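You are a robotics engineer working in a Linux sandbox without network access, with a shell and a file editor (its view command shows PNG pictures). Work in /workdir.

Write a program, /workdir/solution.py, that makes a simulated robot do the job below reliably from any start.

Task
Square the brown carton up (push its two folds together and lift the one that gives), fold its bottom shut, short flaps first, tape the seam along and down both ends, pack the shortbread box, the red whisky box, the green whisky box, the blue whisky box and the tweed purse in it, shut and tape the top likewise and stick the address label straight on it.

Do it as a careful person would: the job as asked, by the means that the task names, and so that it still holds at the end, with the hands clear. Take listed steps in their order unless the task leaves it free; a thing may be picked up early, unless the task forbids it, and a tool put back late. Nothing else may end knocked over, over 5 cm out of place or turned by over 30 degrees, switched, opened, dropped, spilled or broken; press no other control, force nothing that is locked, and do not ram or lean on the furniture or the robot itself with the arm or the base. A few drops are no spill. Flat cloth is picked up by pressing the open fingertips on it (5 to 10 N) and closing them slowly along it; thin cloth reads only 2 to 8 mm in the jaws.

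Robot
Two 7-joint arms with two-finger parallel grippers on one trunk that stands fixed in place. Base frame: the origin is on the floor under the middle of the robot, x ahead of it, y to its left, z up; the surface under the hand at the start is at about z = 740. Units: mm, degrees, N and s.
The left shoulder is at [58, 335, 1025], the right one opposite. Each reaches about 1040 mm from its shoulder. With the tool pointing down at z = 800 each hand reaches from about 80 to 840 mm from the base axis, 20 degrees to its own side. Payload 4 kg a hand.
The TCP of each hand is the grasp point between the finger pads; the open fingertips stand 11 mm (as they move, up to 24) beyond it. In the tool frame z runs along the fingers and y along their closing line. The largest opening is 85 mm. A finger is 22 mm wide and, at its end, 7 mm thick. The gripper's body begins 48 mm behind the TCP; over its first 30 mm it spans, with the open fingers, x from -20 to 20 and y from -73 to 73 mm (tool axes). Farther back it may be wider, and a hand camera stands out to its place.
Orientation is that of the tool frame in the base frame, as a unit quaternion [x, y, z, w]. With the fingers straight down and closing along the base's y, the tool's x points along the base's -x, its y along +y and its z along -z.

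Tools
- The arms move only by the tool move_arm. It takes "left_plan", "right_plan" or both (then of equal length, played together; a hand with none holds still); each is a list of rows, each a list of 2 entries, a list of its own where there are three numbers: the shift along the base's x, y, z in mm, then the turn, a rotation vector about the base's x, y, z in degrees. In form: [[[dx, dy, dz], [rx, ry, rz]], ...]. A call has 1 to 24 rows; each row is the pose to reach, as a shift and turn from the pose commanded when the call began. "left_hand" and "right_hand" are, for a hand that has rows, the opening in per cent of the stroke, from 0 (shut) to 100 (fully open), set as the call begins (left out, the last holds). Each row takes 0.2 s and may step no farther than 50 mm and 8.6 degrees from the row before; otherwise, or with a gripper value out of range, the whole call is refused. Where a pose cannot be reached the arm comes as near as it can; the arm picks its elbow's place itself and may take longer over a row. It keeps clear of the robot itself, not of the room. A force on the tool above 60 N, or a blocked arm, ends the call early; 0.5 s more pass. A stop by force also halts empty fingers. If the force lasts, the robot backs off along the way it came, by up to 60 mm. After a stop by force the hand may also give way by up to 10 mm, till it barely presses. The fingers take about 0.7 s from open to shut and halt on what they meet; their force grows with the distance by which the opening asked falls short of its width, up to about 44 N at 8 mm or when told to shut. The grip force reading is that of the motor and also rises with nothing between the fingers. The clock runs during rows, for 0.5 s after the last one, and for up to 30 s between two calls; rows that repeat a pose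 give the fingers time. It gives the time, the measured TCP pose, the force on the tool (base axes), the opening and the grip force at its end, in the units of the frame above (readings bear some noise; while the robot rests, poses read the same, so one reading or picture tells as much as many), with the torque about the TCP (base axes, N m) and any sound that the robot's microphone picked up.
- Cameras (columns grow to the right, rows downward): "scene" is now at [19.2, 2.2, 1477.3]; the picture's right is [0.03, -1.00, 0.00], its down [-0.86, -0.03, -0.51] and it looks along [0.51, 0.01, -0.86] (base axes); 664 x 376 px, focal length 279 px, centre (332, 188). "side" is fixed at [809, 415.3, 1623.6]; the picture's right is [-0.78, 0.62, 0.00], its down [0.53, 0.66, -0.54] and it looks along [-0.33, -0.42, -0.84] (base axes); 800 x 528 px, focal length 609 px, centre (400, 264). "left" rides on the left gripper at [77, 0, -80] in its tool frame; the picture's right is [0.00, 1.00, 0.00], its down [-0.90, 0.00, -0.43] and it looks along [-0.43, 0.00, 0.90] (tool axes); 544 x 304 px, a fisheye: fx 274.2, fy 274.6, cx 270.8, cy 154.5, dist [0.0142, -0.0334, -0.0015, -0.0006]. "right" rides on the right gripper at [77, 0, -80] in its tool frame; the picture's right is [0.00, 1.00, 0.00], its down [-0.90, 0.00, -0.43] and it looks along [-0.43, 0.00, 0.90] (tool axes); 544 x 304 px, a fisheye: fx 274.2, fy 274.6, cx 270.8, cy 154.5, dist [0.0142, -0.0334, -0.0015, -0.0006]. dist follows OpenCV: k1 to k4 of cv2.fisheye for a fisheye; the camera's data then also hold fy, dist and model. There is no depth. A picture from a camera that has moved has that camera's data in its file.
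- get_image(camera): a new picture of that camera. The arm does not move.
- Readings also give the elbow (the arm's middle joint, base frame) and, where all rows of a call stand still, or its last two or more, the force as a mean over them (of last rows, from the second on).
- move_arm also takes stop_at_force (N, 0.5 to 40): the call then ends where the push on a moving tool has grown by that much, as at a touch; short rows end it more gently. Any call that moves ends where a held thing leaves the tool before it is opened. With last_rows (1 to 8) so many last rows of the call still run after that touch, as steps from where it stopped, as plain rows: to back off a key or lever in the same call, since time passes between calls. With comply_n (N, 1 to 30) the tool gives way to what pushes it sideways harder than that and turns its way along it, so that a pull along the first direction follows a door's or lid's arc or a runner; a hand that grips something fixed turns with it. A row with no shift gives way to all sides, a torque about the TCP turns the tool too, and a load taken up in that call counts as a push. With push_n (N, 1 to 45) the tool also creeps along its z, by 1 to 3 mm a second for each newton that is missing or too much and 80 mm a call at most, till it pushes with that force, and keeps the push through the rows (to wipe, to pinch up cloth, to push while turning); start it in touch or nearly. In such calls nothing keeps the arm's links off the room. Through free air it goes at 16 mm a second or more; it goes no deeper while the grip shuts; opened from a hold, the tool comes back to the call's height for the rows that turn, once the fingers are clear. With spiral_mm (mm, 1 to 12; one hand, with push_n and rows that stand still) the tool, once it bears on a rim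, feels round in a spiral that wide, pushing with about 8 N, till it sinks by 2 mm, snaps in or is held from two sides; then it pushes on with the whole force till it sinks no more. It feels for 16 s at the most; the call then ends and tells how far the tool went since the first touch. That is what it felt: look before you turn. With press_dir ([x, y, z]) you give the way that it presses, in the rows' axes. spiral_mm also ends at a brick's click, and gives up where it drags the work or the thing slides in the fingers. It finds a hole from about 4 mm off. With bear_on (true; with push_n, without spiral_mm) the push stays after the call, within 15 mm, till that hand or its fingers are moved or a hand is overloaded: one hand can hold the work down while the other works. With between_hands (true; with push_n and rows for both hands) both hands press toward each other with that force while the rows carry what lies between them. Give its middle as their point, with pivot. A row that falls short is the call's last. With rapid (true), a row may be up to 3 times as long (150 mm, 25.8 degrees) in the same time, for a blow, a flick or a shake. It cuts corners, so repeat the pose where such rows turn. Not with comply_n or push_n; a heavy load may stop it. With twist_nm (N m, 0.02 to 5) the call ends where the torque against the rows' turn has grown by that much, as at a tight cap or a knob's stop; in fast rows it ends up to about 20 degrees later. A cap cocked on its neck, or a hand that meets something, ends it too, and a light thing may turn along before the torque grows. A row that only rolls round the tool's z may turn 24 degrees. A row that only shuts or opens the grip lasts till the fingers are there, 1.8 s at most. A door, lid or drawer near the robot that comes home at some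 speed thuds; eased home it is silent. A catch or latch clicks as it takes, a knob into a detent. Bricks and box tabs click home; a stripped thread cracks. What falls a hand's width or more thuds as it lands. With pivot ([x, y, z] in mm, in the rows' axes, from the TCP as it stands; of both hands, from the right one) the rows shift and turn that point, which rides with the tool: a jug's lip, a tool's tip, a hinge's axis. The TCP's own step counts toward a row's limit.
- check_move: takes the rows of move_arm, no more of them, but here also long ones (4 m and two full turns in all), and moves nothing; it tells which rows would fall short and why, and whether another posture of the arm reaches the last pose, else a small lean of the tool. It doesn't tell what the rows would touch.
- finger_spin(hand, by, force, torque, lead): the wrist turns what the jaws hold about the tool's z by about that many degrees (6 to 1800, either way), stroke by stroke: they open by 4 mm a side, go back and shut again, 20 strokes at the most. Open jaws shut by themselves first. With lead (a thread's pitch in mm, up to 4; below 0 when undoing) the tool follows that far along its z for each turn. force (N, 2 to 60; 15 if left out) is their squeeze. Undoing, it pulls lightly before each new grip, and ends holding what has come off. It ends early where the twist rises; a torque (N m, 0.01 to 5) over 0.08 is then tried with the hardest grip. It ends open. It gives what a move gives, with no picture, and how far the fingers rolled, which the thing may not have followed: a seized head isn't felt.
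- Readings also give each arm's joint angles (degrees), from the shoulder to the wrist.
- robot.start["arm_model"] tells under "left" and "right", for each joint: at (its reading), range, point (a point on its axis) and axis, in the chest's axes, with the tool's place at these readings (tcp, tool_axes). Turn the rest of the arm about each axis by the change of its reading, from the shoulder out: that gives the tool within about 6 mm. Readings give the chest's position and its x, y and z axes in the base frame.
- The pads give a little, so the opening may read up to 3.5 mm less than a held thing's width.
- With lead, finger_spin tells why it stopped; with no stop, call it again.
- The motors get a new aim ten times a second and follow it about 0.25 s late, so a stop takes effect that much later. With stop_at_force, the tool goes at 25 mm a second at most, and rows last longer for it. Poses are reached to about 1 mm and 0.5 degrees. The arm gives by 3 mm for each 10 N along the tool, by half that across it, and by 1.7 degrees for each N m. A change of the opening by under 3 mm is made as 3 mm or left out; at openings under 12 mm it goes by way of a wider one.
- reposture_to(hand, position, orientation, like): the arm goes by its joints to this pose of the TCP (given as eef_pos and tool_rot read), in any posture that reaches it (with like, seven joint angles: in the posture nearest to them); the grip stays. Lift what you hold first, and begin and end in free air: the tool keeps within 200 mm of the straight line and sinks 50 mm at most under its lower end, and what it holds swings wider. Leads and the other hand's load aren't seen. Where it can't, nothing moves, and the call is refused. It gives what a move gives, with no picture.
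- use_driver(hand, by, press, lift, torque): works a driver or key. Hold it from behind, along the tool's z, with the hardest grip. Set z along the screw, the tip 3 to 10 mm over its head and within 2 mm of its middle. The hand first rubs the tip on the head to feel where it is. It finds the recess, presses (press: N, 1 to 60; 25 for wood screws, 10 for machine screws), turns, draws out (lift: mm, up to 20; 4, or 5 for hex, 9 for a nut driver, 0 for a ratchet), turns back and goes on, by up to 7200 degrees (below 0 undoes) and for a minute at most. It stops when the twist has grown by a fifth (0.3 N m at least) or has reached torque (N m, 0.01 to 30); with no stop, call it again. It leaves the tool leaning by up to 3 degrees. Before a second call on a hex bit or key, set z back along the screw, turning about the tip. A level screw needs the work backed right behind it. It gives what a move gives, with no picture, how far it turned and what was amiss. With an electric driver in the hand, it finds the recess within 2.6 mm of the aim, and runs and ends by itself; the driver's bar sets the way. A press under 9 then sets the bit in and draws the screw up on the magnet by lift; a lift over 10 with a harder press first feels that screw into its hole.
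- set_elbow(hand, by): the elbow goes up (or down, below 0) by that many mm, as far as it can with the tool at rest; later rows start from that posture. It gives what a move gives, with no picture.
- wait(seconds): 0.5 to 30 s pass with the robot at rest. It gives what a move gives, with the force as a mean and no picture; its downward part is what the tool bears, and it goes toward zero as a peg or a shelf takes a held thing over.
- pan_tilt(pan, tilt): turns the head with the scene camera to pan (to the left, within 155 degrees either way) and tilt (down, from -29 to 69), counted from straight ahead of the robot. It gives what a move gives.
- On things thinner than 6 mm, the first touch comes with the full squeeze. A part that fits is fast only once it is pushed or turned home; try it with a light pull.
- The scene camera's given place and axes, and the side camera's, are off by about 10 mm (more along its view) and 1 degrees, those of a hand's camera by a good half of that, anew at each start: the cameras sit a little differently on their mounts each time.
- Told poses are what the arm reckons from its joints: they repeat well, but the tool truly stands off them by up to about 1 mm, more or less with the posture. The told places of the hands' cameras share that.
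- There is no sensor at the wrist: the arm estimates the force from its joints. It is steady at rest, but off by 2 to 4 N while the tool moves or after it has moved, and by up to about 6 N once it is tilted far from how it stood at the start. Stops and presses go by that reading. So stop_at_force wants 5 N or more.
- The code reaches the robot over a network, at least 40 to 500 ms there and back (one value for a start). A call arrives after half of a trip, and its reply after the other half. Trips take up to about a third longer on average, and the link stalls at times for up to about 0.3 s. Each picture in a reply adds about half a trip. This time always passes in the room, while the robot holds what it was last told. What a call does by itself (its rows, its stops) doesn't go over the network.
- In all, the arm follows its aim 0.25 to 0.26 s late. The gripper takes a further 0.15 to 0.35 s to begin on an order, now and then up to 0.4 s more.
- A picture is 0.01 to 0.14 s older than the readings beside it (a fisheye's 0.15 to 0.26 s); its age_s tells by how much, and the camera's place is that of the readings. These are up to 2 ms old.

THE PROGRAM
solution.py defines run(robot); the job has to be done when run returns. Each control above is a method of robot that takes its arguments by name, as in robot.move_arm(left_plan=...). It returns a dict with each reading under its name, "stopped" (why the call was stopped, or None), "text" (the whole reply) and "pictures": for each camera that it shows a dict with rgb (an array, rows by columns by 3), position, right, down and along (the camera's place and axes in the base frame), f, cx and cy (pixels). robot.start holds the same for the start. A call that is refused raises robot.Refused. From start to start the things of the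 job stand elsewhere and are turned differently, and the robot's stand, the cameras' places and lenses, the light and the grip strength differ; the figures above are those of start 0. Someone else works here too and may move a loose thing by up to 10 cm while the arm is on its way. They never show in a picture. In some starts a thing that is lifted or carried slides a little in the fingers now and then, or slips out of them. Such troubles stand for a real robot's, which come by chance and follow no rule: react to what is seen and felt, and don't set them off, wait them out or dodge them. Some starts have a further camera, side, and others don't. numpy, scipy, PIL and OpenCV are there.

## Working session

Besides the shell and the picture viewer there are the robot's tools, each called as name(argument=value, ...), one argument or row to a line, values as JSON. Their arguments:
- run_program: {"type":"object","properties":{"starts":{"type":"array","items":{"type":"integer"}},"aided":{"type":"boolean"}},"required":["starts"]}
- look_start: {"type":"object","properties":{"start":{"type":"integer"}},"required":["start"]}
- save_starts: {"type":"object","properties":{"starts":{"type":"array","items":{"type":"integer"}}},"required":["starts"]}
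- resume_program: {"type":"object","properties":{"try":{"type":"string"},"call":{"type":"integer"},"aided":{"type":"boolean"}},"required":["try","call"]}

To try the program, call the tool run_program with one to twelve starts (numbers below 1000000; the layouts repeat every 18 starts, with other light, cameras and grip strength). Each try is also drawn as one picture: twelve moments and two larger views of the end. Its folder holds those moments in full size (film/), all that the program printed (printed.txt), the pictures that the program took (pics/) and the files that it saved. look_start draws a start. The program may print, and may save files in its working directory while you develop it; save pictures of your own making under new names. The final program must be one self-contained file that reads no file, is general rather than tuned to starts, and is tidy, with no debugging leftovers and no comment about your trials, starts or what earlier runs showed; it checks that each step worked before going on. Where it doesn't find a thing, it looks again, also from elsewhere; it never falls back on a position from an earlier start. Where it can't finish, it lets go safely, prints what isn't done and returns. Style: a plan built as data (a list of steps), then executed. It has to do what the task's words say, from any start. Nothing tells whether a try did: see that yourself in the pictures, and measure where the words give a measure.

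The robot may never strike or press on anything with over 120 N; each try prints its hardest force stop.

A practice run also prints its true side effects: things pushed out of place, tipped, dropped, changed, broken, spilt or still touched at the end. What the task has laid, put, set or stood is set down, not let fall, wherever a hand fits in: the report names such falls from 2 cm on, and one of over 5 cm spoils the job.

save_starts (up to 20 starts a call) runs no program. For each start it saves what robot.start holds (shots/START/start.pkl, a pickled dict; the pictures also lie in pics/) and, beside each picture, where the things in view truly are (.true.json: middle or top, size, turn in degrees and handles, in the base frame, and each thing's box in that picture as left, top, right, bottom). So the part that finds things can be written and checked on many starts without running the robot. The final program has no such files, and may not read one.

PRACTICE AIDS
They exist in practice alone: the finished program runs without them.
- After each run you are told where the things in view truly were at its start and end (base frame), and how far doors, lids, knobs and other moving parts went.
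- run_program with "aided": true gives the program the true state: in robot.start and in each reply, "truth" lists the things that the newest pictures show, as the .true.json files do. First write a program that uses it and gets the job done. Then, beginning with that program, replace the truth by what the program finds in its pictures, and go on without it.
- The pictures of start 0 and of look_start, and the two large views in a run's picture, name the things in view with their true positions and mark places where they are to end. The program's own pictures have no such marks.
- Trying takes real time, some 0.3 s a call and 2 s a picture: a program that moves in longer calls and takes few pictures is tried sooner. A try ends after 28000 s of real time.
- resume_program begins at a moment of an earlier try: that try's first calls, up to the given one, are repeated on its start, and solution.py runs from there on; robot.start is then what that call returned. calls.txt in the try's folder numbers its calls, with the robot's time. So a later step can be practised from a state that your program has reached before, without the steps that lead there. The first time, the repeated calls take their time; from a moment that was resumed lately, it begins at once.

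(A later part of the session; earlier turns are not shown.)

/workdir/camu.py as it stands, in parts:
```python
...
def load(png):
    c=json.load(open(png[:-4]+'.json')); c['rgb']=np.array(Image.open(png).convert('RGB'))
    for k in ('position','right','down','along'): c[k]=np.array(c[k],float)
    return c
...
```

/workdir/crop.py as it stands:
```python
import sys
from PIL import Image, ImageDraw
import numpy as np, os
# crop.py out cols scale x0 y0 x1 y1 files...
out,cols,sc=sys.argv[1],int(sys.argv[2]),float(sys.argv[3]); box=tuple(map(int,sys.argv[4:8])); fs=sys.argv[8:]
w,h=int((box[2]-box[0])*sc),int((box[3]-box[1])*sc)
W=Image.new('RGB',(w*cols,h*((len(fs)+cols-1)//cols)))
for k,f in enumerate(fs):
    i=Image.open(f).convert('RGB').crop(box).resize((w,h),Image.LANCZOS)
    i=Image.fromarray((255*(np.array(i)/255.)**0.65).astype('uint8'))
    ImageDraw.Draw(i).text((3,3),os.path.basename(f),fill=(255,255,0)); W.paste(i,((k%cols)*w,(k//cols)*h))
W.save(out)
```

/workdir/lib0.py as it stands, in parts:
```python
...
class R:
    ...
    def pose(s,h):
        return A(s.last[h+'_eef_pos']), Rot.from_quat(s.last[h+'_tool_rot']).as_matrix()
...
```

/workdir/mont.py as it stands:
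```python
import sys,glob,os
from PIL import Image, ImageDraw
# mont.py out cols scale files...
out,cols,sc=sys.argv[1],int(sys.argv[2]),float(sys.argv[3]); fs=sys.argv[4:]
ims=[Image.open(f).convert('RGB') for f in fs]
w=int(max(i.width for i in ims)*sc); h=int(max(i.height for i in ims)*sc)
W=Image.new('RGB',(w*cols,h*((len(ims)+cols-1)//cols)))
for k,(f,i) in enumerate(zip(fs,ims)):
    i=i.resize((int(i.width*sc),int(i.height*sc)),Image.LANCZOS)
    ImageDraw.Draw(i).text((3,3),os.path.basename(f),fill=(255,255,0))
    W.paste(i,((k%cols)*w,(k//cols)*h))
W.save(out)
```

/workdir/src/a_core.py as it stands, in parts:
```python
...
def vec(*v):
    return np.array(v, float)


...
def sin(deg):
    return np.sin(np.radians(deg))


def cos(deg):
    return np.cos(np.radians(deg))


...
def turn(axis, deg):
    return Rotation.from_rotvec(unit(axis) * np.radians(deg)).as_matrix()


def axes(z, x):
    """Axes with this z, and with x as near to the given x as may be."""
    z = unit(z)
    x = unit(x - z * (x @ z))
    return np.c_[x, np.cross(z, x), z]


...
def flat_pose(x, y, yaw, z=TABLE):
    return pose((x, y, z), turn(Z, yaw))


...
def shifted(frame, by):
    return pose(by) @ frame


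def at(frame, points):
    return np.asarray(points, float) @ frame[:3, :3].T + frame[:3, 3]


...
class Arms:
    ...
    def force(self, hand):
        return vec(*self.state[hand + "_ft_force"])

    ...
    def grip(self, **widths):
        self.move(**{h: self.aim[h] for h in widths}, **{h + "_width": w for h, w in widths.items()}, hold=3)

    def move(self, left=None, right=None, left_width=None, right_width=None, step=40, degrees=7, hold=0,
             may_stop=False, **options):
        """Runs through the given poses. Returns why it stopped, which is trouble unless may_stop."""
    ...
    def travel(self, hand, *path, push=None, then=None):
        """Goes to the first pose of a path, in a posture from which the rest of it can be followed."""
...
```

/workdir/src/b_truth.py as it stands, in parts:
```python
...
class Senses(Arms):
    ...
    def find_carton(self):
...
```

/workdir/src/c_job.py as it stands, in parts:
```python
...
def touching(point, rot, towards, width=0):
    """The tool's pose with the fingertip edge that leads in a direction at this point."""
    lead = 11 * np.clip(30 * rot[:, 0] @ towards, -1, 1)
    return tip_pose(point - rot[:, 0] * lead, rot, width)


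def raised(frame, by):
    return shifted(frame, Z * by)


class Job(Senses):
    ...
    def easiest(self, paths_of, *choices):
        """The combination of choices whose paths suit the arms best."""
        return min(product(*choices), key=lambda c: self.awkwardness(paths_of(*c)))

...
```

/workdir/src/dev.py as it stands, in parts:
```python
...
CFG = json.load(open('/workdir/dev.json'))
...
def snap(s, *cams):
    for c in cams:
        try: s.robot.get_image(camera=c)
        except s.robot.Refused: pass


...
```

```bash
cd /workdir && sed -n 420,520p src/c_job.py; echo ------; cat src/b_truth.py; echo ------; cat src/dev.py; echo -----; cat mk.py; echo ----; cat mock.py; echo ----; cat camu.py lg.sh post.py
```

```text
        grasp, put = raised(path[0], -80), raised(path[2], floor - 200)
        self.park(HANDS[h == "left"])
        self.grip(**{h: width + 22})
        self.travel(h, *path, put)
        self.move(**{h: grasp}, step=20)
        self.grip(**{h: width - 4})
        self.load[h] = [vec((35, 0, 20, 30), (-35, 0, 20, 30))]
        self.move(**{h: [raised(grasp, 20), *path[1:], raised(put, 25)]}, step=30)
        self.snap("side")
        shove = top[:3, 0] * (shove_to - lower_at)
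        if shove.any():
            self.move(**{h: [raised(put, 5), shifted(raised(put, 5), shove)]}, step=8)
        self.move(**{h: shifted(raised(put, -6), shove)}, step=3, stop_at_force=6, may_stop=True)
        self.load[h] = []
        self.grip(**{h: width + 8})
        self.move(**{h: raised(self.aim[h], 200 - floor)}, step=30)

    def park(self, hand):
        rest = pose((380, SIDE[hand] * 330, 1080), axes(-Z, -X))
        if norm(self.tool(hand)[:3, 3] - rest[:3, 3]) > 20:
            self.travel(hand, rest)

    def place_for_top(self):
        self.spot, yaw = at(self.room, (230, 200, 0)), -50
        for left in range(int(abs(wrap(yaw - yaw_of(self.carton), 180)) // 52), -1, -1):
            self.carry(False, [wrap(yaw - yaw_of(self.carton), 180) / (left + 1)], (50, 65), (-15, 0, 15), 10)

    # ------------------------------------------------------------ the label

    def take_label(self):
        label = self.find_label()

        def paths(yaw, side):
            grasp = label @ label_grip(yaw, side)
            return {"right": [raised(grasp @ pose((0, 0, -50)), 60), grasp @ pose((0, 0, -45)), grasp]}

        choice = self.easiest(paths, (-45,), (1, -1))
        path, self.in_hand = paths(*choice)["right"], label_grip(*choice)
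        self.grip(right=24)
        self.travel("right", *path)
        self.move(right=path[1], step=15)
        self.snap("right", "side")
        self.move(right=path[2], step=8)
        self.snap("right")
        self.grip(right=0)
        self.snap("right")
        self.move(right=[raised(path[2], 20), raised(path[2], 80)], step=6)
        self.snap("right", "side", "scene")


def label_grip(yaw, side):
    """The hand's pose on the label's near left corner; the label's x runs along it, away from the robot."""
    ahead = turn(Z, yaw) @ vec(cos(6), 0, -sin(6))
    return tip_pose(vec(-42, 16, -1), axes(ahead, side * np.cross(Z, ahead)))


def gun_grip(tilt):
    """The hand's pose on the gun's handle, leaning over towards the roll."""
    return pose((-175 - 0.58 * tilt, 34.5, 4), axes(vec(-sin(tilt), 0, -cos(tilt)), -X))


def gun_balls(grip):
    balls = vec((0, 4, 0, 30), (-50, 30, 0, 36), (-104, 60, 0, 58), (-235, 34, 0, 18), (-283, 34, 0, 18))
    return np.c_[at(inv(grip), balls[:, :3]), balls[:, 3]]


def over_seam(top, along, height, pitch, aside=0):
    """The gun's pose with its roller at this place over the seam, along which it runs towards the robot."""
    return pose(at(top, (along, -aside, height)), axes(-top[:3, 1], -top[:3, 0] * cos(pitch) - Z * sin(pitch)))


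TAPE_WAY = [(150, 10, 60, 100), (135, -50, 48), (125, 14, 48), (105, 14, 75), (-5, 12, 85), (-108, 12, 108),
            (-131, -6, 141), (-125, -50, 144)]


PLAN = [
    ("survey", Job.survey),
    ("square", Job.square_up),
    ("bottomup", Job.stand_bottom_up),
    ("short1", Job.fold_short),
    ("lengthwise", Job.turn_lengthwise),
    ("long1", Job.fold_long),
    ("gun1", Job.take_gun),
    ("ready1", Job.tape_ready),
    ("tape1", Job.tape),
    ("back1", Job.return_gun),
    ("upright", Job.stand_upright),
    ("spread", Job.spread),
    ("pack1", Job.pack, "shortbread box", -35, -35, 6.5),
    ("pack2", Job.pack, "red whisky box", 32, -16, 3),
    ("pack3", Job.pack, "green whisky box", 39, 39, 6.5),
    ("pack4", Job.pack, "blue whisky box", -38, -38, 42),
    ("pack5", Job.pack, "tweed purse", 30, 30, 42),
    ("place2", Job.place_for_top),
    ("shut2", Job.shut_top),
    ("gun2", Job.take_gun),
    ("ready2", Job.tape_ready),
    ("tape2", Job.tape),
    ("back2", Job.return_gun),
    ("label", Job.take_label),
]
------


import json
MOCK = False


class Senses(Arms):
    def __init__(self, robot):
        super().__init__(robot)
        self.obstacles = self.all_blocks
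        self.flaps = [75, 75]
        self.carton = None

    def thing(self, name):
        return [t for t in self.robot.start["truth"] if t["name"] == name]

    def survey(self):
        lays = json.load(open('/workdir/layouts.json'))
        c = self.thing("shortbread box")[0]
        lay = min(lays.values(), key=lambda l: min([norm(vec(*t['centre']) - c['centre']) for t in l['truth'] if t['name'] == c['name']]))
        self.room = np.array(lay['room'])
        get = lambda n: [t for t in lay['truth'] if t['name'] == n]
        c = get("brown carton")[0]
        self.flat = flat_pose(*c["centre"][:2], c["yaw"])
        self.spot = at(self.room, (np.clip(470 - self.room[0, 3], 135, 205), 10, 0))
        g = get("red tape gun")
        g = flat_pose(*g[0]["centre"][:2], g[0]["yaw"]) if g else self.room @ pose((212, -283, 0))
        self.things = dict(zip(GOODS, get("shortbread box") + (get("whisky box") * 3)[:3] + get("tweed purse")))
        self.gun = g @ pose((142, -51, 29))

    def find_carton(self):
        c = [t for t in self.state.get("truth", []) if t["name"] == "brown carton"]
        if not c or MOCK: return
        c = c[0]
        old = self.carton
        new = pose(old[:3, 3], turn(Z, wrap(c["yaw"] - yaw_of(old), 180)) @ old[:3, :3]) if abs(old[2, 0]) < 0.5 else old.copy()
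        n = new[:3, 1] * np.sign(new[:3, 1] @ (old[:3, 3] - c["centre"]))
        new[:2, 3] = (c["centre"] + n * 76.5)[:2]
        print('carton off', (new - old)[:2, 3], round(wrap(c["yaw"] - yaw_of(old), 180), 1))
        self.carton = new

    def find_thing(self, name):
        if not hasattr(self, "things"):
            l = json.load(open('/workdir/layouts.json'))['0']['truth']; get = lambda n: [t for t in l if t['name'] == n]
            self.things = dict(zip(GOODS, get("shortbread box") + get("whisky box") + get("tweed purse")))
        t = self.things[name]
        for c in self.state.get("truth", []):
            if c["name"] == t["name"] and norm(vec(*c["centre"]) - t["centre"]) < 30:
                t = c
        return flat_pose(*t["centre"][:2], t["yaw"])

    def find_held_gun(self):
        g = [t for t in self.state.get("truth", []) if "gun" in t["name"]]
        if not g or MOCK: return
        now = self.tool("right") @ inv(self.in_hand)
        tool = self.tool("right")
        def err(p):
            f = tool @ inv(pose((p[1], 0, p[2])) @ self.in_hand @ pose(rot=turn(Y, p[0])))
            return np.r_[at(f, (-142, 51, 0)) - g[0]["centre"], 5 * (np.degrees(np.arccos(f[2, 2])) - g[0]["tilt"])]
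        r = optimize.least_squares(err, [0., 0, 0]); p = r.x
        print("held gun", p, r.fun)
        self.in_hand = pose((p[1], 0, p[2])) @ self.in_hand @ pose(rot=turn(Y, p[0]))

    def find_label(self):
        l = [t for t in self.state.get("truth", []) + self.robot.start["truth"] if t["name"] == "address label"]
        l = l[0] if l else dict(centre=[710, -386, 815], yaw=-101)
        return flat_pose(*l["centre"][:2], l["yaw"] + 90, 815)
------


import json, pickle, os, traceback
np.set_printoptions(precision=1, suppress=True, linewidth=170)
CFG = json.load(open('/workdir/dev.json'))


class Counting:
    def __init__(s, robot, n): s.r, s.n, s.start, s.Refused = robot, n, robot.start, robot.Refused
    def __getattr__(s, k):
        def call(**kw):
            r = getattr(s.r, k)(**kw)
            s.n += 1
            return r
        return call


def tr(reply):
    out = []
    for t in reply.get('truth', []):
        n = t['name']
        if CFG.get('goods') and n[:3] in ('sho', 'whi', 'twe') and t['centre'][2] > 700 and 'conn' not in n: out.append(f"{n[0]}{t['centre']}y{t['yaw']:.0f}t{t['tilt']}")
        if CFG.get('label') and 'label' in n: out.append(f"{n[:3]}{t['centre']}y{t['yaw']:.0f}t{t['tilt']}s{t['size']}")
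        if CFG.get('label'): continue
        if not (n.startswith('brown carton') or 'tape' in n): continue
        n = n.replace('brown carton', 'C').replace(' flap', '').replace('bottom', 'b').replace('top', 't')
        if 'now' in t:
            if n[-1] in CFG.get('flaps', 'b') or 'wall' in n: out.append(f"{n[2].upper()}{n[-1] if 'wall' not in n else 'w'}{t['now']:.0f}")
        elif n == 'C': out.append(f"C{t['centre']}y{t['yaw']:.0f}t{t['tilt']}")
        elif n == 'C inside': pass
        elif 'gun' in n: out.append(f"G{t['centre']}y{t['yaw']:.0f}t{t['tilt']}") if CFG.get('gun') else None
        else: out.append(str(t))
    return ' '.join(sorted(out)).replace('.0', '').replace(', ', ',')


def ints(v): return ','.join(str(int(round(x))) for x in v)


def report(s):
    l = s.state
    ex = [t.split('; the commanded')[0] for t in l['text'].split('\n') if t and not t.startswith(('time', 'left_', 'right_', 'chest', 'head', 'stops so')) and 'joints allow' not in t]
    line = f"{s.robot.n} " + ' '.join(f"{h[0]}{ints(l[h + '_eef_pos'])} F{ints(l[h + '_ft_force'])} w{l[h + '_grip_width']:.0f}" for h in HANDS) + ' ' + tr(l)
    LOG.write(line + ' ' + str(ex or '') + ' q ' + ints(s.joints('left')) + ' ' + ints(s.joints('right')) + '\n'); LOG.flush()
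    if ex and CFG.get('loud', 1): print(s.robot.n, [e[:110] for e in ex])


def snap(s, *cams):
    for c in cams:
        try: s.robot.get_image(camera=c)
        except s.robot.Refused: pass


Arms.report = report
Arms.snap = snap
_rate = Arms.rate
def rate(s, hand, path, push=None, q=None):
    q, c = _rate(s, hand, path, push, q)
    QUIET or LOG.write(f'  rate {hand} {c[0]:.0f}\n')
    return q, c
Arms.rate = rate
_easiest = Job.easiest
def easiest(s, paths_of, *choices):
    global QUIET
    QUIET = True
    r = sorted((round(s.awkwardness(paths_of(*c))), c) for c in product(*choices))
    QUIET = False
    LOG.write('  easiest ' + ' '.join(f"{a}:{np.round(c).astype(int).tolist()}".replace(' ', '') for a, c in r[:9]) + '\n')
    return r[0][1]
Job.easiest = easiest
QUIET = False
SKIP = ('robot', 'state', 'obstacles', 'random')


def run(robot):
    global LOG
    LOG = open('log.txt', 'w', buffering=1)
    job = Job(Counting(robot, CFG.get('call', 0)))
    names = [p[0] for p in PLAN]
    first = 0
    if CFG.get('state'):
        job.__dict__.update(pickle.load(open(CFG['state'], 'rb')))
        first = names.index(CFG['from'])
    if CFG.get('pre'): exec(open(CFG['pre']).read(), {**globals(), 'job': job})
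    for name, f, *args in PLAN[first:]:
        pickle.dump({k: v for k, v in job.__dict__.items() if k not in SKIP}, open(f'st_{name}.pkl', 'wb'))
        print(f'== {name} from call {job.robot.n} t={job.state["time"]:.1f}'); LOG.write(f'== {name} {job.robot.n}\n')
        if name == CFG.get('stop'): break
        try: f(job, *args)
        except Trouble as e:
            print('TROUBLE', e, [f.lineno for f in traceback.extract_tb(e.__traceback__)]); job.snap('side'); break
        if CFG.get('snap'): job.snap(*CFG['snap'])
    else:
        pickle.dump({k: v for k, v in job.__dict__.items() if k not in SKIP}, open('st_END.pkl', 'wb'))
        print(f'== END call {job.robot.n} t={job.state["time"]:.1f}'); LOG.write(f'== END {job.robot.n}\n')
    if CFG.get('post'): exec(open(CFG['post']).read(), {**globals(), 'job': job})
-----
# mk.py [run:step[>from]] [stop=name] [k=json...]: builds solution.py for development
import sys,json,glob,re,os
cfg={'snap':['side']}
open('/workdir/solution.py','w').write('def run(robot): print("BUILD FAILED")\n')
for a in sys.argv[1:]:
    if '=' in a:
        k,v=a.split('=',1)
        try: cfg[k]=json.loads(v)
        except Exception: cfg[k]=v
    else:
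        run,step=a.split(':'); step,_,frm=step.partition('>'); d=glob.glob(f'/workdir/runs/{int(run):03d}_*')[0]
        cfg['state']=f'{d}/st_{step}.pkl'; cfg['from']=frm or step
        cfg['call']=int(re.search(rf'== {step} (?:from )?call (\d+)',open(d+'/printed.txt').read()).group(1))
        m=re.search(rf'== {step} (?:from )?call \d+ t=([\d.]+)',open(d+'/printed.txt').read())
        if m:
            C=[l.split() for l in open(d+'/calls.txt') if l[0].isdigit()]
            cfg['call']=int(min(C,key=lambda c:(abs(float(c[1])-float(m.group(1))),abs(int(c[0])-cfg['call'])))[0])
        print('resume',os.path.basename(d),cfg['call'])
json.dump(cfg,open('/workdir/dev.json','w'))
src=['a_core','b_truth' if cfg.get('truth',1) else 'b_vision','c_job','dev']
open('/workdir/solution.py','w').write(''.join(open(f'/workdir/src/{f}.py').read() for f in src))
compile(open('/workdir/solution.py').read(),'solution.py','exec')
----
# mock.py [layouts...] : kinematic dry run of solution.py (dev build with truth)
import sys,json,pickle,os,io,contextlib,time
os.makedirs('/tmp/mock',exist_ok=True); os.chdir('/tmp/mock')
G={}; exec(compile(open('/workdir/solution.py').read(),'solution.py','exec'),G); globals().update({k:v for k,v in G.items() if not k.startswith('__')})
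LAY=json.load(open('/workdir/layouts.json'))
class Mock:
    class Refused(Exception): pass
    def __init__(s,k):
        s.start=pickle.load(open(f'/workdir/shots/{k}/start.pkl','rb')); s.start['truth']=LAY[str(k)]['truth']
        s.q={h:vec(*s.start[h+'_joint angles']) for h in HANDS}; s.w={h:85 for h in HANDS}; s.t=0; s.job=None; s.worst={}; s.step=''
        s.cmd={h:tool_at(h,s.q[h]) for h in HANDS}; s.start.update(s.reply())
    def reply(s,stopped=None):
        r={'stopped':stopped,'text':'','time':s.t,'pictures':{}}
        for h in HANDS:
            T=tool_at(h,s.q[h]); r.update({h+'_eef_pos':T[:3,3].tolist(),h+'_tool_rot':Rotation.from_matrix(T[:3,:3]).as_quat().tolist(),h+'_joint angles':s.q[h].tolist(),h+'_ft_force':[0,0,0],h+'_torque':[0,0,0],h+'_grip_width':s.w[h]})
        return r
    def note(s,tracks):
        n=max(len(t) for t in tracks.values()); T={h:tracks.get(h,np.repeat(s.q[h][None],n,0)) for h in HANDS}
        B={h:arm_balls(h,T[h],s.job.load[h]) for h in HANDS}; w=s.worst.setdefault(s.step,{})
        def put(k,v): w[k]=min(w.get(k,1e9),v)
        put('arms',(norm(B['left'][0][:,:,None]-B['right'][0][:,None])-B['left'][1][:,None]-B['right'][1]).min())
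        for h in tracks:
            put('J'+h[0],joint_margin(T[h]).min()); put('room'+h[0],(distance_to(s.job.tall_blocks()+OWN_BODY,B[h][0])-B[h][1]).min())
            put('tab'+h[0],(B[h][0][:,:,2]-B[h][1]-TABLE)[:,np.r_[:10,12:len(HAND_BALLS)+10]].min())
    def move_arm(s,**kw):
        tr={}; miss=0
        for h in HANDS:
            if kw.get(h+'_hand') is not None: s.w[h]=max(kw[h+'_hand']*0.85,MOCKW.get(h,0))
            if h+'_plan' not in kw: continue
            rows=[pose(s.cmd[h][:3,3]+d,Rotation.from_rotvec(np.radians(r)).as_matrix()@s.cmd[h][:3,:3]) for d,r in kw[h+'_plan']]
            tr[h],m=follow(h,s.q[h],rows); s.q[h]=tr[h][-1]; s.cmd[h]=rows[-1]; miss=max(miss,m)
        s.t+=0.5+0.2*len(rows); s.note(tr); return s.reply('short' if miss>10 else None)
    def reposture_to(s,hand,position,orientation,like):
        q=vec(*like); s.note({hand:np.linspace(s.q[hand],q,20)}); s.t+=np.abs(q-s.q[hand]).max()/12; s.q[hand]=q; s.cmd[hand]=tool_at(hand,q); return s.reply()
    def wait(s,seconds): s.t+=seconds; return s.reply()
    def get_image(s,camera): return s.reply()
    def pan_tilt(s,**k): return s.reply()
MOCKW={}
def press_wall(s,along,height,pitch):
    s.roll_clear((along+7*np.sign(along),height,pitch)); s.roll((along,height,pitch)); return along
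Job.press_wall=press_wall
G['LOG']=open('log.txt','w'); G['MOCK']=True
VERB='-v' in sys.argv; only=[a[1:] for a in sys.argv if a[0]=='+']
for k in [int(a) for a in sys.argv[1:] if a.isdigit()] or [0,1,2,3,5,6,9,10,11,12,13,15,16,17]:
    m=Mock(k); job=Job(Counting(m,0)); m.job=job; out=''; t0=time.process_time()
    for name,f,*args in PLAN:
        m.step=name; G['LOG'].write(f'== {name}\n')
        try: f(job,*args)
        except Trouble as e: out+=f' {name}: TROUBLE {e} {[f.lineno for f in traceback.extract_tb(e.__traceback__)][1:]}'; break
    for name,w in m.worst.items():
        bad={a:round(v) for a,v in w.items() if VERB and (not only or name in only) or v<{'J':5,'r':12,'a':5,'t':10}[a[0]]}
        if bad: out+=f' {name}{bad}'.replace("'",'').replace(': ','=').replace(',','')
    print(k,f't={m.t:.0f} cpu={time.process_time()-t0:.0f}',out,flush=True)
----
import numpy as np, json, cv2
from PIL import Image
def load(png):
    c=json.load(open(png[:-4]+'.json')); c['rgb']=np.array(Image.open(png).convert('RGB'))
    for k in ('position','right','down','along'): c[k]=np.array(c[k],float)
    return c
def proj(c,P):
    d=np.asarray(P,float)-c['position']; x=d@c['right']; y=d@c['down']; z=d@c['along']
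    if 'dist' in c:
        r=np.hypot(x,y)+1e-9; t=np.arctan2(r,z); k=c['dist']; td=t*(1+k[0]*t**2+k[1]*t**4+k[2]*t**6+k[3]*t**8)
        td=np.where(t>1.4,10,td)
        return np.stack([c['cx']+c['f']*td*x/r,c['cy']+c['fy']*td*y/r],-1)
    z=np.maximum(z,1e-3)
    return np.stack([c['cx']+c['f']*x/z,c['cy']+c['f']*y/z],-1)
def ray(c,uv):
    uv=np.asarray(uv,float); x=(uv[...,0]-c['cx'])/c['f']; y=(uv[...,1]-c['cy'])/c.get('fy',c['f'])
    if 'dist' in c:
        td=np.hypot(x,y)+1e-9; t=td.copy(); k=c['dist']
        for _ in range(20): t=td/(1+k[0]*t**2+k[1]*t**4+k[2]*t**6+k[3]*t**8)
        d=np.stack([np.sin(t)*x/td,np.sin(t)*y/td,np.cos(t)],-1)
    else: d=np.stack([x,y,np.ones_like(x)],-1)
    d=d@np.stack([c['right'],c['down'],c['along']]); return d/np.linalg.norm(d,axis=-1,keepdims=True)
def onz(c,uv,z):
    d=ray(c,uv); return c['position']+d*((z-c['position'][2])/d[...,2])[...,None]
def plane(c,o,u,v,ur,vr,s,grid=0):
    # image columns along u, rows along v
    o,u,v=[np.array(a,float) for a in (o,u,v)]
    U,V=np.meshgrid(np.arange(ur[0],ur[1],1/s),np.arange(vr[0],vr[1],1/s))
    m=proj(c,o+U[...,None]*u+V[...,None]*v).astype(np.float32)
    im=cv2.remap(c['rgb'],m[...,0],m[...,1],cv2.INTER_CUBIC)
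    if grid:
        for g in range(int(np.ceil(ur[0]/grid))*grid,int(ur[1]),grid):
            x=int((g-ur[0])*s); im[:,x]=im[:,x]//2+np.array([0,120,120],np.uint8); cv2.putText(im,str(g),(x+2,12),0,0.4,(255,255,0))
        for g in range(int(np.ceil(vr[0]/grid))*grid,int(vr[1]),grid):
            y=int((g-vr[0])*s); im[y]=im[y]//2+np.array([0,120,120],np.uint8); cv2.putText(im,str(g),(2,y-2),0,0.4,(255,255,0))
    return im
def gam(im,g=0.6): return (255*(im/255.)**g).astype(np.uint8)
def save(f,im): Image.fromarray(im).save(f)
#!/bin/bash
# lg.sh run from_call to_call [width]
awk -v a=$2 -v b=$3 '$1>=a && $1<=b && $1 ~ /^[0-9]+$/' runs/$(printf %03d $1)_*/log.txt | sed 's/ q .*//' | cut -c1-${4:-170}
top=job.top()
def look(h,eye,tg):
    try: job.travel(h, viewpoint(eye,tg,Z)); job.snap(h)
    except Trouble as e: print(eye,e)
job.park("left")
look("left",at(top,(-300,0,120)),at(top,(-113,0,-40)))
job.park("left")
L=vec(710,-386,815)
job.grip(right=85)
for eye in ((600,-360,950),(640,-210,880)): look("right",vec(*eye),L)
look("right",vec(660,-130,990),vec(820,-130,830))
```

```bash
cd /workdir && ls runs | tail -5; ls runs/050_start0 runs/050_start0/pics; cat runs/050_start0/printed.txt | cut -c1-300 | head -30; ls shots/0 shots/0/pics
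```

```text
046_start0
047_start0
048_start0
049_start0
050_start0
runs/050_start0:
calls.txt
film
film.png
log.txt
pics
printed.txt
solution.py
st_END.pkl
st_label.pkl

runs/050_start0/pics:
414_right.json
414_right.png
415_side.json
415_side.png
417_right.json
417_right.png
419_right.json
419_right.png
421_right.json
421_right.png
422_side.json
422_side.png
423_scene.json
423_scene.png
== label from call 357 t=926.3
== END call 371 t=943.1
shots/0:
pics
start.pkl

shots/0/pics:
000_left.json
000_left.png
000_left.true.json
000_right.json
000_right.png
000_right.true.json
000_scene.json
000_scene.png
000_scene.true.json
000_side.json
000_side.png
000_side.true.json
```

```bash
cd /workdir
python mont.py v/m.png 2 1 runs/050_start0/pics/414_right.png runs/050_start0/pics/419_right.png runs/050_start0/pics/421_right.png runs/050_start0/pics/423_scene.png; cat shots/0/pics/000_scene.true.json | head -c 3000
```

```text
{"time_s": 0.0, "things": [{"name": "brown carton", "centre": [483.0, -17.0, 742.0], "size": [220.0, 101.0, 4.0], "yaw": -86.0, "tilt": 0, "foot_top_z": [740.0, 743.0]}, {"name": "shortbread box", "centre": [566.0, 215.0, 758.0], "size": [110.0, 55.0, 36.0], "yaw": -105.0, "tilt": 0, "foot_top_z": [740.0, 776.0], "box": [254, 145, 294, 172]}, {"name": "brown carton inside", "top": [439.0, -21.0, 818.0], "size": [208.0, 138.0], "yaw": -86.0}, {"name": "whisky box", "centre": [333.0, 197.0, 758.0], "size": [110.0, 36.0, 36.0], "yaw": 94.0, "tilt": 0, "foot_top_z": [740.0, 776.0], "box": [248, 217, 291, 235]}, {"name": "whisky box", "centre": [403.0, 183.0, 758.0], "size": [110.0, 36.0, 36.0], "yaw": -85.0, "tilt": 0, "foot_top_z": [740.0, 776.0], "box": [258, 195, 298, 213]}, {"name": "whisky box", "centre": [678.0, 57.0, 758.0], "size": [110.0, 36.0, 36.0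], "yaw": -149.0, "tilt": 0, "foot_top_z": [740.0, 776.0], "box": [313, 118, 338, 150]}, {"name": "tweed purse", "centre": [722.0, 212.0, 752.0], "size": [90.0, 56.0, 24.0], "yaw": 54.0, "tilt": 0, "foot_top_z": [740.0, 764.0], "box": [268, 114, 295, 136]}, {"name": "address label", "centre": [710.0, -386.0, 815.0], "size": [76.0, 114.0, 0.0], "yaw": -101.0, "tilt": 0, "foot_top_z": [814.0, 816.0], "box": [447, 107, 471, 132]}, {"name": "brown carton back bottom flap", "centre": [406.0, -173.0, 751.0], "handles": [[379.0, -211.0, 751.0]], "moves": "turns", "axis": [0.08, -1.0, 0.0], "pivot": [444.0, -171.0, 751.0], "now": 0.0, "shut_open": [90.0, 0.0], "box": [362, 194, 438, 220]}, {"name": "brown carton back wall", "centre": [495.0, -167.0, 751.0], "moves": "turns", "axis": [-1.0, -0.08, 0.0], "pivot": [503.0, -276.0, 749.0], "now": 178.0, "shut_open": [90.0, 0.0], "box": [357, 166, 433, 198]}, {"name": "blue connector", "centre": [495.0, 341.0, 748.0], "size": [16.0, 16.0, 52.0], "yaw": 176.0, "tilt": 90, "foot_top_z": [738.0, 757.0], "box": [224, 175, 241, 181]}, {"name": "red connector", "centre": [445.0, 344.0, 748.0], "size": [16.0, 16.0, 52.0], "yaw": 176.0, "tilt": 90, "foot_top_z": [738.0, 757.0], "box": [219, 189, 237, 195]}, {"name": "white connector", "centre": [395.0, 347.0, 748.0], "size": [16.0, 16.0, 52.0], "yaw": 176.0, "tilt": 90, "foot_top_z": [738.0, 757.0], "box": [214, 203, 232, 209]}, {"name": "brown carton back top flap", "centre": [583.0, -160.0, 751.0], "handles": [[613.0, -158.0, 751.0]], "moves": "turns", "axis": [-0.08, 1.0, 0.0], "pivot": [545.0, -163.0, 751.0], "now": 0.0, "shut_open": [90.0, 0.0], "box": [356, 148, 424, 169]}, {"name": "yellow connector", "centre": [348.0, 350.0, 748.0], "size": [16.0, 16.0, 52.0], "yaw": 176.0, "tilt": 90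, "foot_top_z": [738.0, 757.0], "box": [209, 218, 228, 224]}, {"name": "red tape gun", "centre": [486.0, -361.0, 769.0], "size": [307.0, 125.0, 58.0], "yaw": -9.0, "tilt": 0, "foot_top_z": [740.0, 798.0], "handles": [[391.0, -363.0, 769.0]], "box": [436, 140, 481, 232]}]}
```

View /workdir/v/m.png

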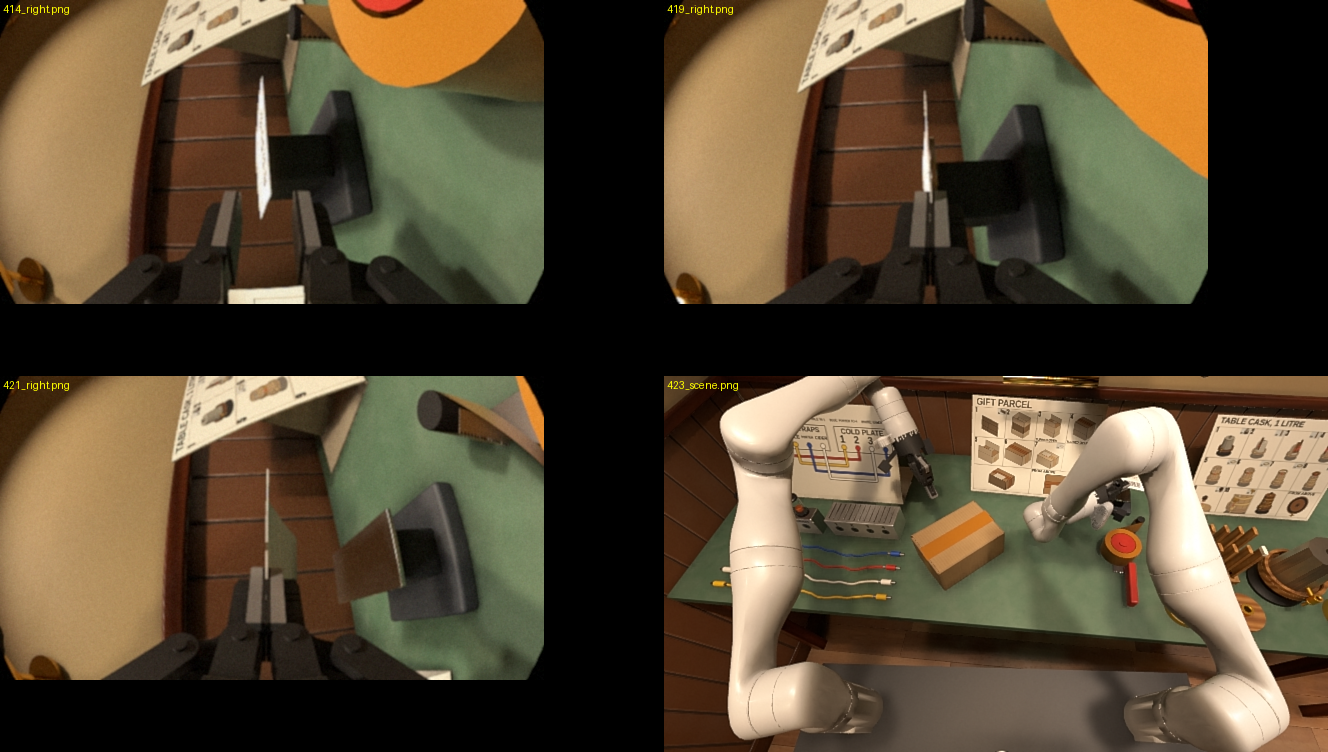

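View /workdir/runs/050_start0/pics/422_side.png

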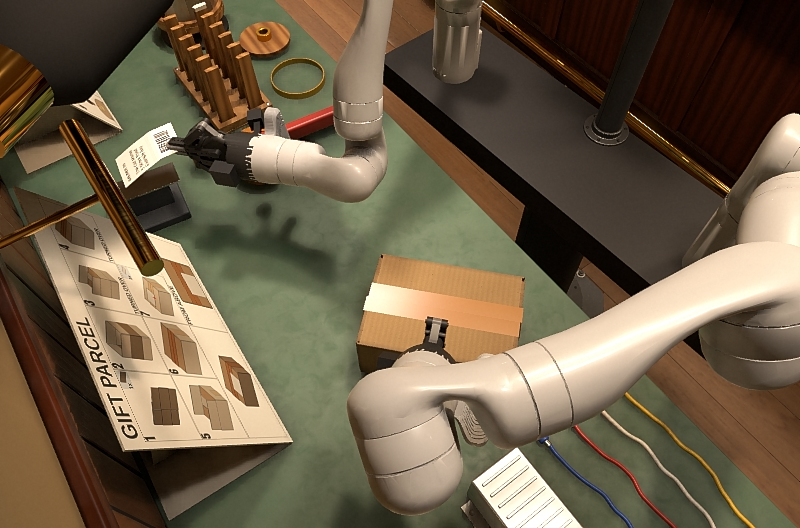

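```bash
cd /workdir && python - <<'E'
import re
s=open('src/c_job.py').read()
s=s.replace('''        self.snap("right", "side", "scene")


def label_grip''','''        self.snap("right", "side", "scene")

    def stick_label(self):
        self.find_carton()
        top = self.top()

        def target(yaw):
            return top @ pose(rot=turn(Z, yaw)) @ pose((0, 36, 0))

        def paths(yaw):
            return {"right": [target(yaw) @ pose(p) @ self.in_hand for p in ((10, 0, 110), (10, 0, 48), (4, 0, 27))]}

        yaw, = self.easiest(paths, (0, 180))
        label, path = target(yaw), paths(yaw)["right"]

        def pads(along, height, lean=15, side=1):
            rot = axes(-label[:3, 0] * sin(lean) - Z * cos(lean), side * label[:3, 0])
            return touching(at(label, (along, -5, height)), rot, -Z, 30)

        slant = self.easiest(lambda *c: {"left": [pads(40, 80, *c), pads(40, 0, *c), pads(-50, 0, *c)]}, (15,), (1, -1))
        self.load["right"] = [vec((0, 0, 60, 60))]
        self.grip(left=30)
        self.travel("left", pads(130, 90, *slant), pads(40, 0, *slant), pads(-50, 0, *slant))
        self.travel("right", *path)
        self.snap("side")
        self.move(right=path[1], step=15)
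        self.snap("side", "right")
        self.move(right=path[2], step=4)
        self.snap("side", "right")
        self.move(left=[pads(40, 40, *slant), pads(40, 6, *slant)], step=20)
        self.move(left=pads(40, 2, *slant), hold=4, push_n=10, press_dir=[0, 0, -1])
        self.snap("side", "right", "left")
        self.move(left=shifted(self.aim["left"], -25 * label[:3, 0]), step=5, push_n=10, press_dir=[0, 0, -1], bear_on=True)
        self.snap("side", "right", "left")
        self.load["right"] = []
        self.grip(right=14)
        self.snap("right")
        self.move(right=path[2] @ pose((0, 0, -60)), step=6)
        self.snap("side", "right", "left")
        self.move(left=shifted(self.aim["left"], -66 * label[:3, 0]), step=5, push_n=10, press_dir=[0, 0, -1])
        self.move(left=raised(self.aim["left"], 100), step=15)
        self.snap("side", "right", "left")


def label_grip''')
s=s.replace('''    ("label", Job.take_label),
''','''    ("label", Job.take_label),
    ("stick", Job.stick_label),
''')
open('src/c_job.py','w').write(s)
E
python mk.py '50:END>stick' label=1 && timeout 600 python mock.py -v +stick 0 | cut -c1-600; grep -A12 '== stick' /tmp/mock/log.txt | cut -c1-150
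```

```text
resume 050_start0 368
{6: -21, 16: -8, 26: 6, 36: 19}
[-121.  -39.] [0. 0. 0.] 0.0
{6: 30, 16: 21, 26: 14, 36: 3}
[-121.  -39.] [0. 0. 0.] 0.0
0 t=966 cpu=16  gun1{roomr=-45} ready1{roomr=-27} tape1{arms=-17} back1{roomr=-47} upright{roomr=7} pack5{rooml=-9} shut2{arms=-13} gun2{roomr=-45} tape2{arms=-17} back2{roomr=-47} label{roomr=-53 tabr=8} stick{arms=-48 Jl=10 rooml=139 tabl=161 Jr=17 roomr=10 tabr=67}
== stick
  easiest 0:[180] 10000:[0]
  easiest 0:[15,1] 1:[15,-1]
329 l592,210,939 F0,0,0 w30 r659,-343,896 F0,0,0 w0   q -15,66,-59,41,-159,-107,26 23,63,-11,96,-83,-91,-67
  rate left 1
330 l397,210,962 F0,0,0 w30 r659,-343,896 F0,0,0 w0   q -56,32,-96,121,-144,-52,-7 23,63,-11,96,-83,-91,-67
  rate right 0
331 l397,210,962 F0,0,0 w30 r595,-245,971 F0,0,0 w0   q -56,32,-96,121,-144,-52,-7 15,39,-30,128,-66,-81,-66
332 l397,210,962 F0,0,0 w30 r634,-57,958 F0,0,0 w0   q -56,32,-96,121,-144,-52,-7 19,38,-35,94,-103,-55,-29
333 l397,210,962 F0,0,0 w30 r656,6,933 F0,0,0 w0   q -56,32,-96,121,-144,-52,-7 1,40,-36,99,-102,-9,7
334 l397,210,962 F0,0,0 w30 r627,-10,1085 F0,0,0 w0   q -56,32,-96,121,-144,-52,-7 -20,43,-38,105,-101,47,51
335 l397,210,962 F0,0,0 w30 r480,52,958 F0,0,0 w0   q -56,32,-96,121,-144,-52,-7 -14,57,-37,116,-96,52,81
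337 l397,210,962 F0,0,0 w30 r480,52,896 F0,0,0 w0   q -56,32,-96,121,-144,-52,-7 -13,66,-34,114,-96,53,89
```

resume_program(
  try="050_start0",
  call=368,
  aided=true,
)

```text
start 0: the program ran to its end; ended at 986 s after 37 calls; force stops 0; side effects: none; picture: runs/051_start0/film.png
truly, at the start (base frame, mm): brown carton middle [483.0, -17.0, 742.0], turned -86.0 degrees; shortbread box middle [566.0, 215.0, 758.0], turned -105.0 degrees; brown carton inside top [439.0, -21.0, 818.0], turned -86.0 degrees; whisky box middle [333.0, 197.0, 758.0], turned 94.0 degrees; whisky box middle [403.0, 183.0, 758.0], turned -85.0 degrees; whisky box middle [678.0, 57.0, 758.0], turned -149.0 degrees; tweed purse middle [722.0, 212.0, 752.0], turned 54.0 degrees; address label middle [710.0, -386.0, 815.0], turned -101.0 degrees; brown carton back bottom flap middle [406.0, -173.0, 751.0], turned to 0.0 degrees (shut 90.0, open 0.0); brown carton back wall middle [495.0, -167.0, 751.0], turned to 178.0 degrees (shut 90.0, open 0.0); blue connector middle [495.0, 341.0, 748.0], turned 176.0 degrees; red connector middle [445.0, 344.0, 748.0], turned 176.0 degrees; white connector middle [395.0, 347.0, 748.0], turned 176.0 degrees; brown carton back top flap middle [583.0, -160.0, 751.0], turned to 0.0 degrees (shut 90.0, open 0.0); yellow connector middle [348.0, 350.0, 748.0], turned 176.0 degrees; red tape gun middle [486.0, -361.0, 769.0], turned -9.0 degrees
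truly, at the end (base frame, mm): brown carton middle [599.0, 147.0, 792.0], turned -47.0 degrees; address label middle [521.0, 63.0, 845.0], turned 43.0 degrees; brown carton back top flap middle [513.0, 71.0, 843.0], turned to 90.3 degrees (shut 90.0, open 0.0); brown carton back wall middle [485.0, 45.0, 792.0], turned to 89.1 degrees (shut 90.0, open 0.0); brown carton right top flap middle [592.0, 42.0, 839.0], turned to 89.9 degrees (shut 90.0, open 0.0); brown carton front top flap middle [571.0, 121.0, 843.0], turned to 90.2 degrees (shut 90.0, open 0.0); brown carton left top flap middle [492.0, 150.0, 839.0], turned to 89.9 degrees (shut 90.0, open 0.0); brown carton right wall middle [618.0, 14.0, 792.0], turned to 90.9 degrees (shut 90.0, open 0.0); brown carton left wall middle [466.0, 178.0, 792.0], turned to 90.9 degrees (shut 90.0, open 0.0); blue connector middle [495.0, 341.0, 748.0], turned 176.0 degrees; red connector middle [445.0, 344.0, 748.0], turned 176.0 degrees; red tape gun middle [487.0, -361.0, 769.0], turned -9.0 degrees; white connector middle [395.0, 347.0, 748.0], turned 176.0 degrees; leaflet middle [857.0, -92.0, 873.0], turned -95.0 degrees; yellow connector middle [348.0, 350.0, 748.0], turned 176.0 degrees
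truly, parts that move: brown carton back bottom flap turns from 90 (shut) to 0 (open) degrees: 0 at the start, 0 to 90 on the way, 90 at the end; brown carton back wall turns from 90 (shut) to 0 (open) degrees: 178 at the start, 89.1 to 178 on the way, 89.1 at the end; brown carton back top flap turns from 90 (shut) to 0 (open) degrees: 0 at the start, 0 to 90.3 on the way, 90.3 at the end; brown carton front top flap turns from 90 (shut) to 0 (open) degrees: 90.3 at the start, 90.2 to 90.3 on the way, 90.2 at the end; brown carton right top flap turns from 90 (shut) to 0 (open) degrees: 90 at the start, 89.9 to 90 on the way, 89.9 at the end; brown carton left top flap turns from 90 (shut) to 0 (open) degrees: 90 at the start, 89.9 to 90 on the way, 89.9 at the end; brown carton left wall turns from 90 (shut) to 0 (open) degrees: 90.9 at the start, 90.9 to 90.9 on the way, 90.9 at the end; brown carton right wall turns from 90 (shut) to 0 (open) degrees: 90.9 at the start, 90.9 to 90.9 on the way, 90.9 at the end
== stick from call 368 t=943.1
carton off [ 1.8 -2. ] 1.0
== END call 404 t=985.7
```

```bash
cd /workdir && ./lg.sh 51 372 404 200; ls runs/051_start0/pics/*.png | xargs -n1 basename | tr '\n' ' '; python crop.py v/m.png 3 2 270 200 560 420 runs/051_start0/pics/*side.png; python mont.py v/m2.png 3 0.8 runs/051_start0/pics/*right.png runs/051_start0/pics/*left.png
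```

```text
372 l403,212,962 F2,2,1 w30 r665,-233,1029 F2,-1,1 w0 add[719,-237,990]y-64t40s[76,114,0] lab[735,-391,777]y-101t0s[100,118,75] 
373 l403,212,962 F2,2,1 w30 r643,-99,958 F2,-2,1 w0 add[676,-74,906]y-35t53s[76,114,0] lab[735,-391,777]y-101t0s[100,118,75] 
374 l403,212,962 F2,1,-1 w30 r606,-22,963 F2,-2,1 w0 add[625,16,912]y-13t53s[76,114,0] lab[735,-391,777]y-101t0s[100,118,75] 
375 l403,212,962 F1,0,-1 w30 r542,55,1018 F2,-2,0 w0 add[544,105,974]y17t44s[76,114,0] 
376 l403,212,962 F1,0,-1 w30 r486,55,958 F1,-1,0 w0 add[474,117,939]y40t22s[76,114,0] 
378 l403,212,962 F1,0,-1 w30 r486,54,896 F1,-2,4 w0 add[474,116,876]y40t22s[76,114,0] 
381 l403,212,962 F1,0,-1 w30 r490,49,875 F2,-2,4 w0 add[478,113,860]y40t17s[76,114,0] 
384 l461,142,878 F1,1,1 w30 r490,49,876 F1,-2,4 w0 add[478,113,860]y40t21s[76,114,0] 
385 l462,141,870 F3,1,8 w30 r488,50,874 F-1,0,2 w1 add[478,112,860]y41t40s[76,114,0] 
389 l474,129,870 F-8,13,12 w30 r494,45,875 F5,-7,2 w1 add[484,106,860]y40t43s[76,114,0] 
393 l476,124,870 F-3,6,10 w30 r490,50,875 F0,-3,1 w14 add[487,104,864]y41t28s[76,114,0] 
395 l476,124,870 F-3,6,10 w30 r484,-10,881 F1,-2,3 w14 add[489,100,847]y41t6s[76,114,0] 
399 l518,74,870 F-4,5,11 w30 r485,-9,882 F0,-1,3 w14 add[521,63,845]y43t2s[76,114,0] 
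400 l519,73,966 F1,1,-2 w30 r485,-9,881 F0,-1,3 w14 add[521,63,845]y43t0s[76,114,0] 
431_side.png 433_side.png 434_right.png 436_side.png 437_right.png 441_side.png 442_right.png 443_left.png 445_side.png 446_right.png 447_left.png 449_right.png 451_side.png 452_right.png 453_left.png 456_side.png 457_right.png 458_left.png 459_side.png 
```

View /workdir/v/m2.png

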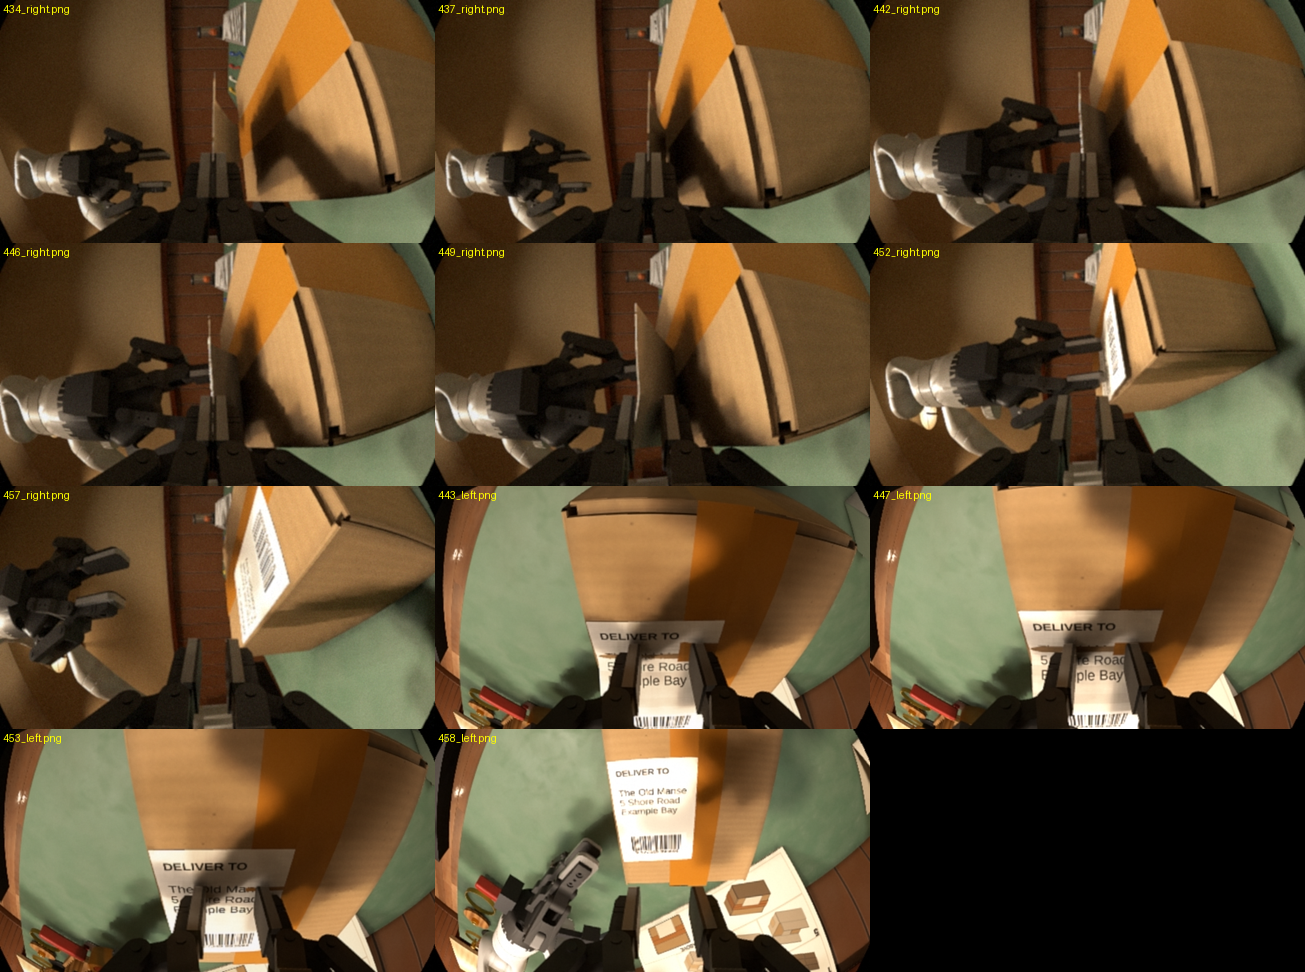

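```bash
cd /workdir && cat > pre.py <<'E'
def L():
    t=[t for t in job.state['truth'] if t['name']=='address label'][0]
    return t
def frame():
    t=L(); return flat_pose(*t['centre'][:2], t['yaw']+90, 844)
lab=frame(); print(L())
rot=job.aim['left'][:3,:3].copy()
def pads(along,h,y=0): return touching(at(lab,(along,y,h)),rot,-Z,30)
def drag(along,f,d=12):
    job.move(left=[pads(along,15),pads(along,5)],step=20)
    job.move(left=pads(along,2),hold=3,push_n=f,press_dir=[0,0,-1])
    a=L()['centre']
    job.move(left=shifted(job.aim['left'],d*lab[:3,0]),step=4,push_n=f,press_dir=[0,0,-1])
    print('drag',along,f,a,L()['centre'],job.force('left'))
    job.move(left=raised(job.aim['left'],15),step=10)
drag(0,6)
drag(30,6)
for al in (45,15,-15,-45):
    lab=frame()
    job.move(left=[pads(al,15),pads(al,5)],step=20)
    job.move(left=pads(al,2),hold=12,push_n=20,press_dir=[0,0,-1])
    job.move(left=raised(job.aim['left'],15),step=10)
    drag(0,6)
job.snap('side','right')
print([t for t in job.state['truth'] if 'label' in t['name']])
E
python - <<'E'
s=open('/workdir/src/dev.py').read()
s=s.replace("first = names.index(CFG['from'])","first = (names + ['END']).index(CFG['from'])")
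open('/workdir/src/dev.py','w').write(s)
E
python mk.py '51:END' label=1 pre=/workdir/pre.py
```

```text
resume 051_start0 400
```

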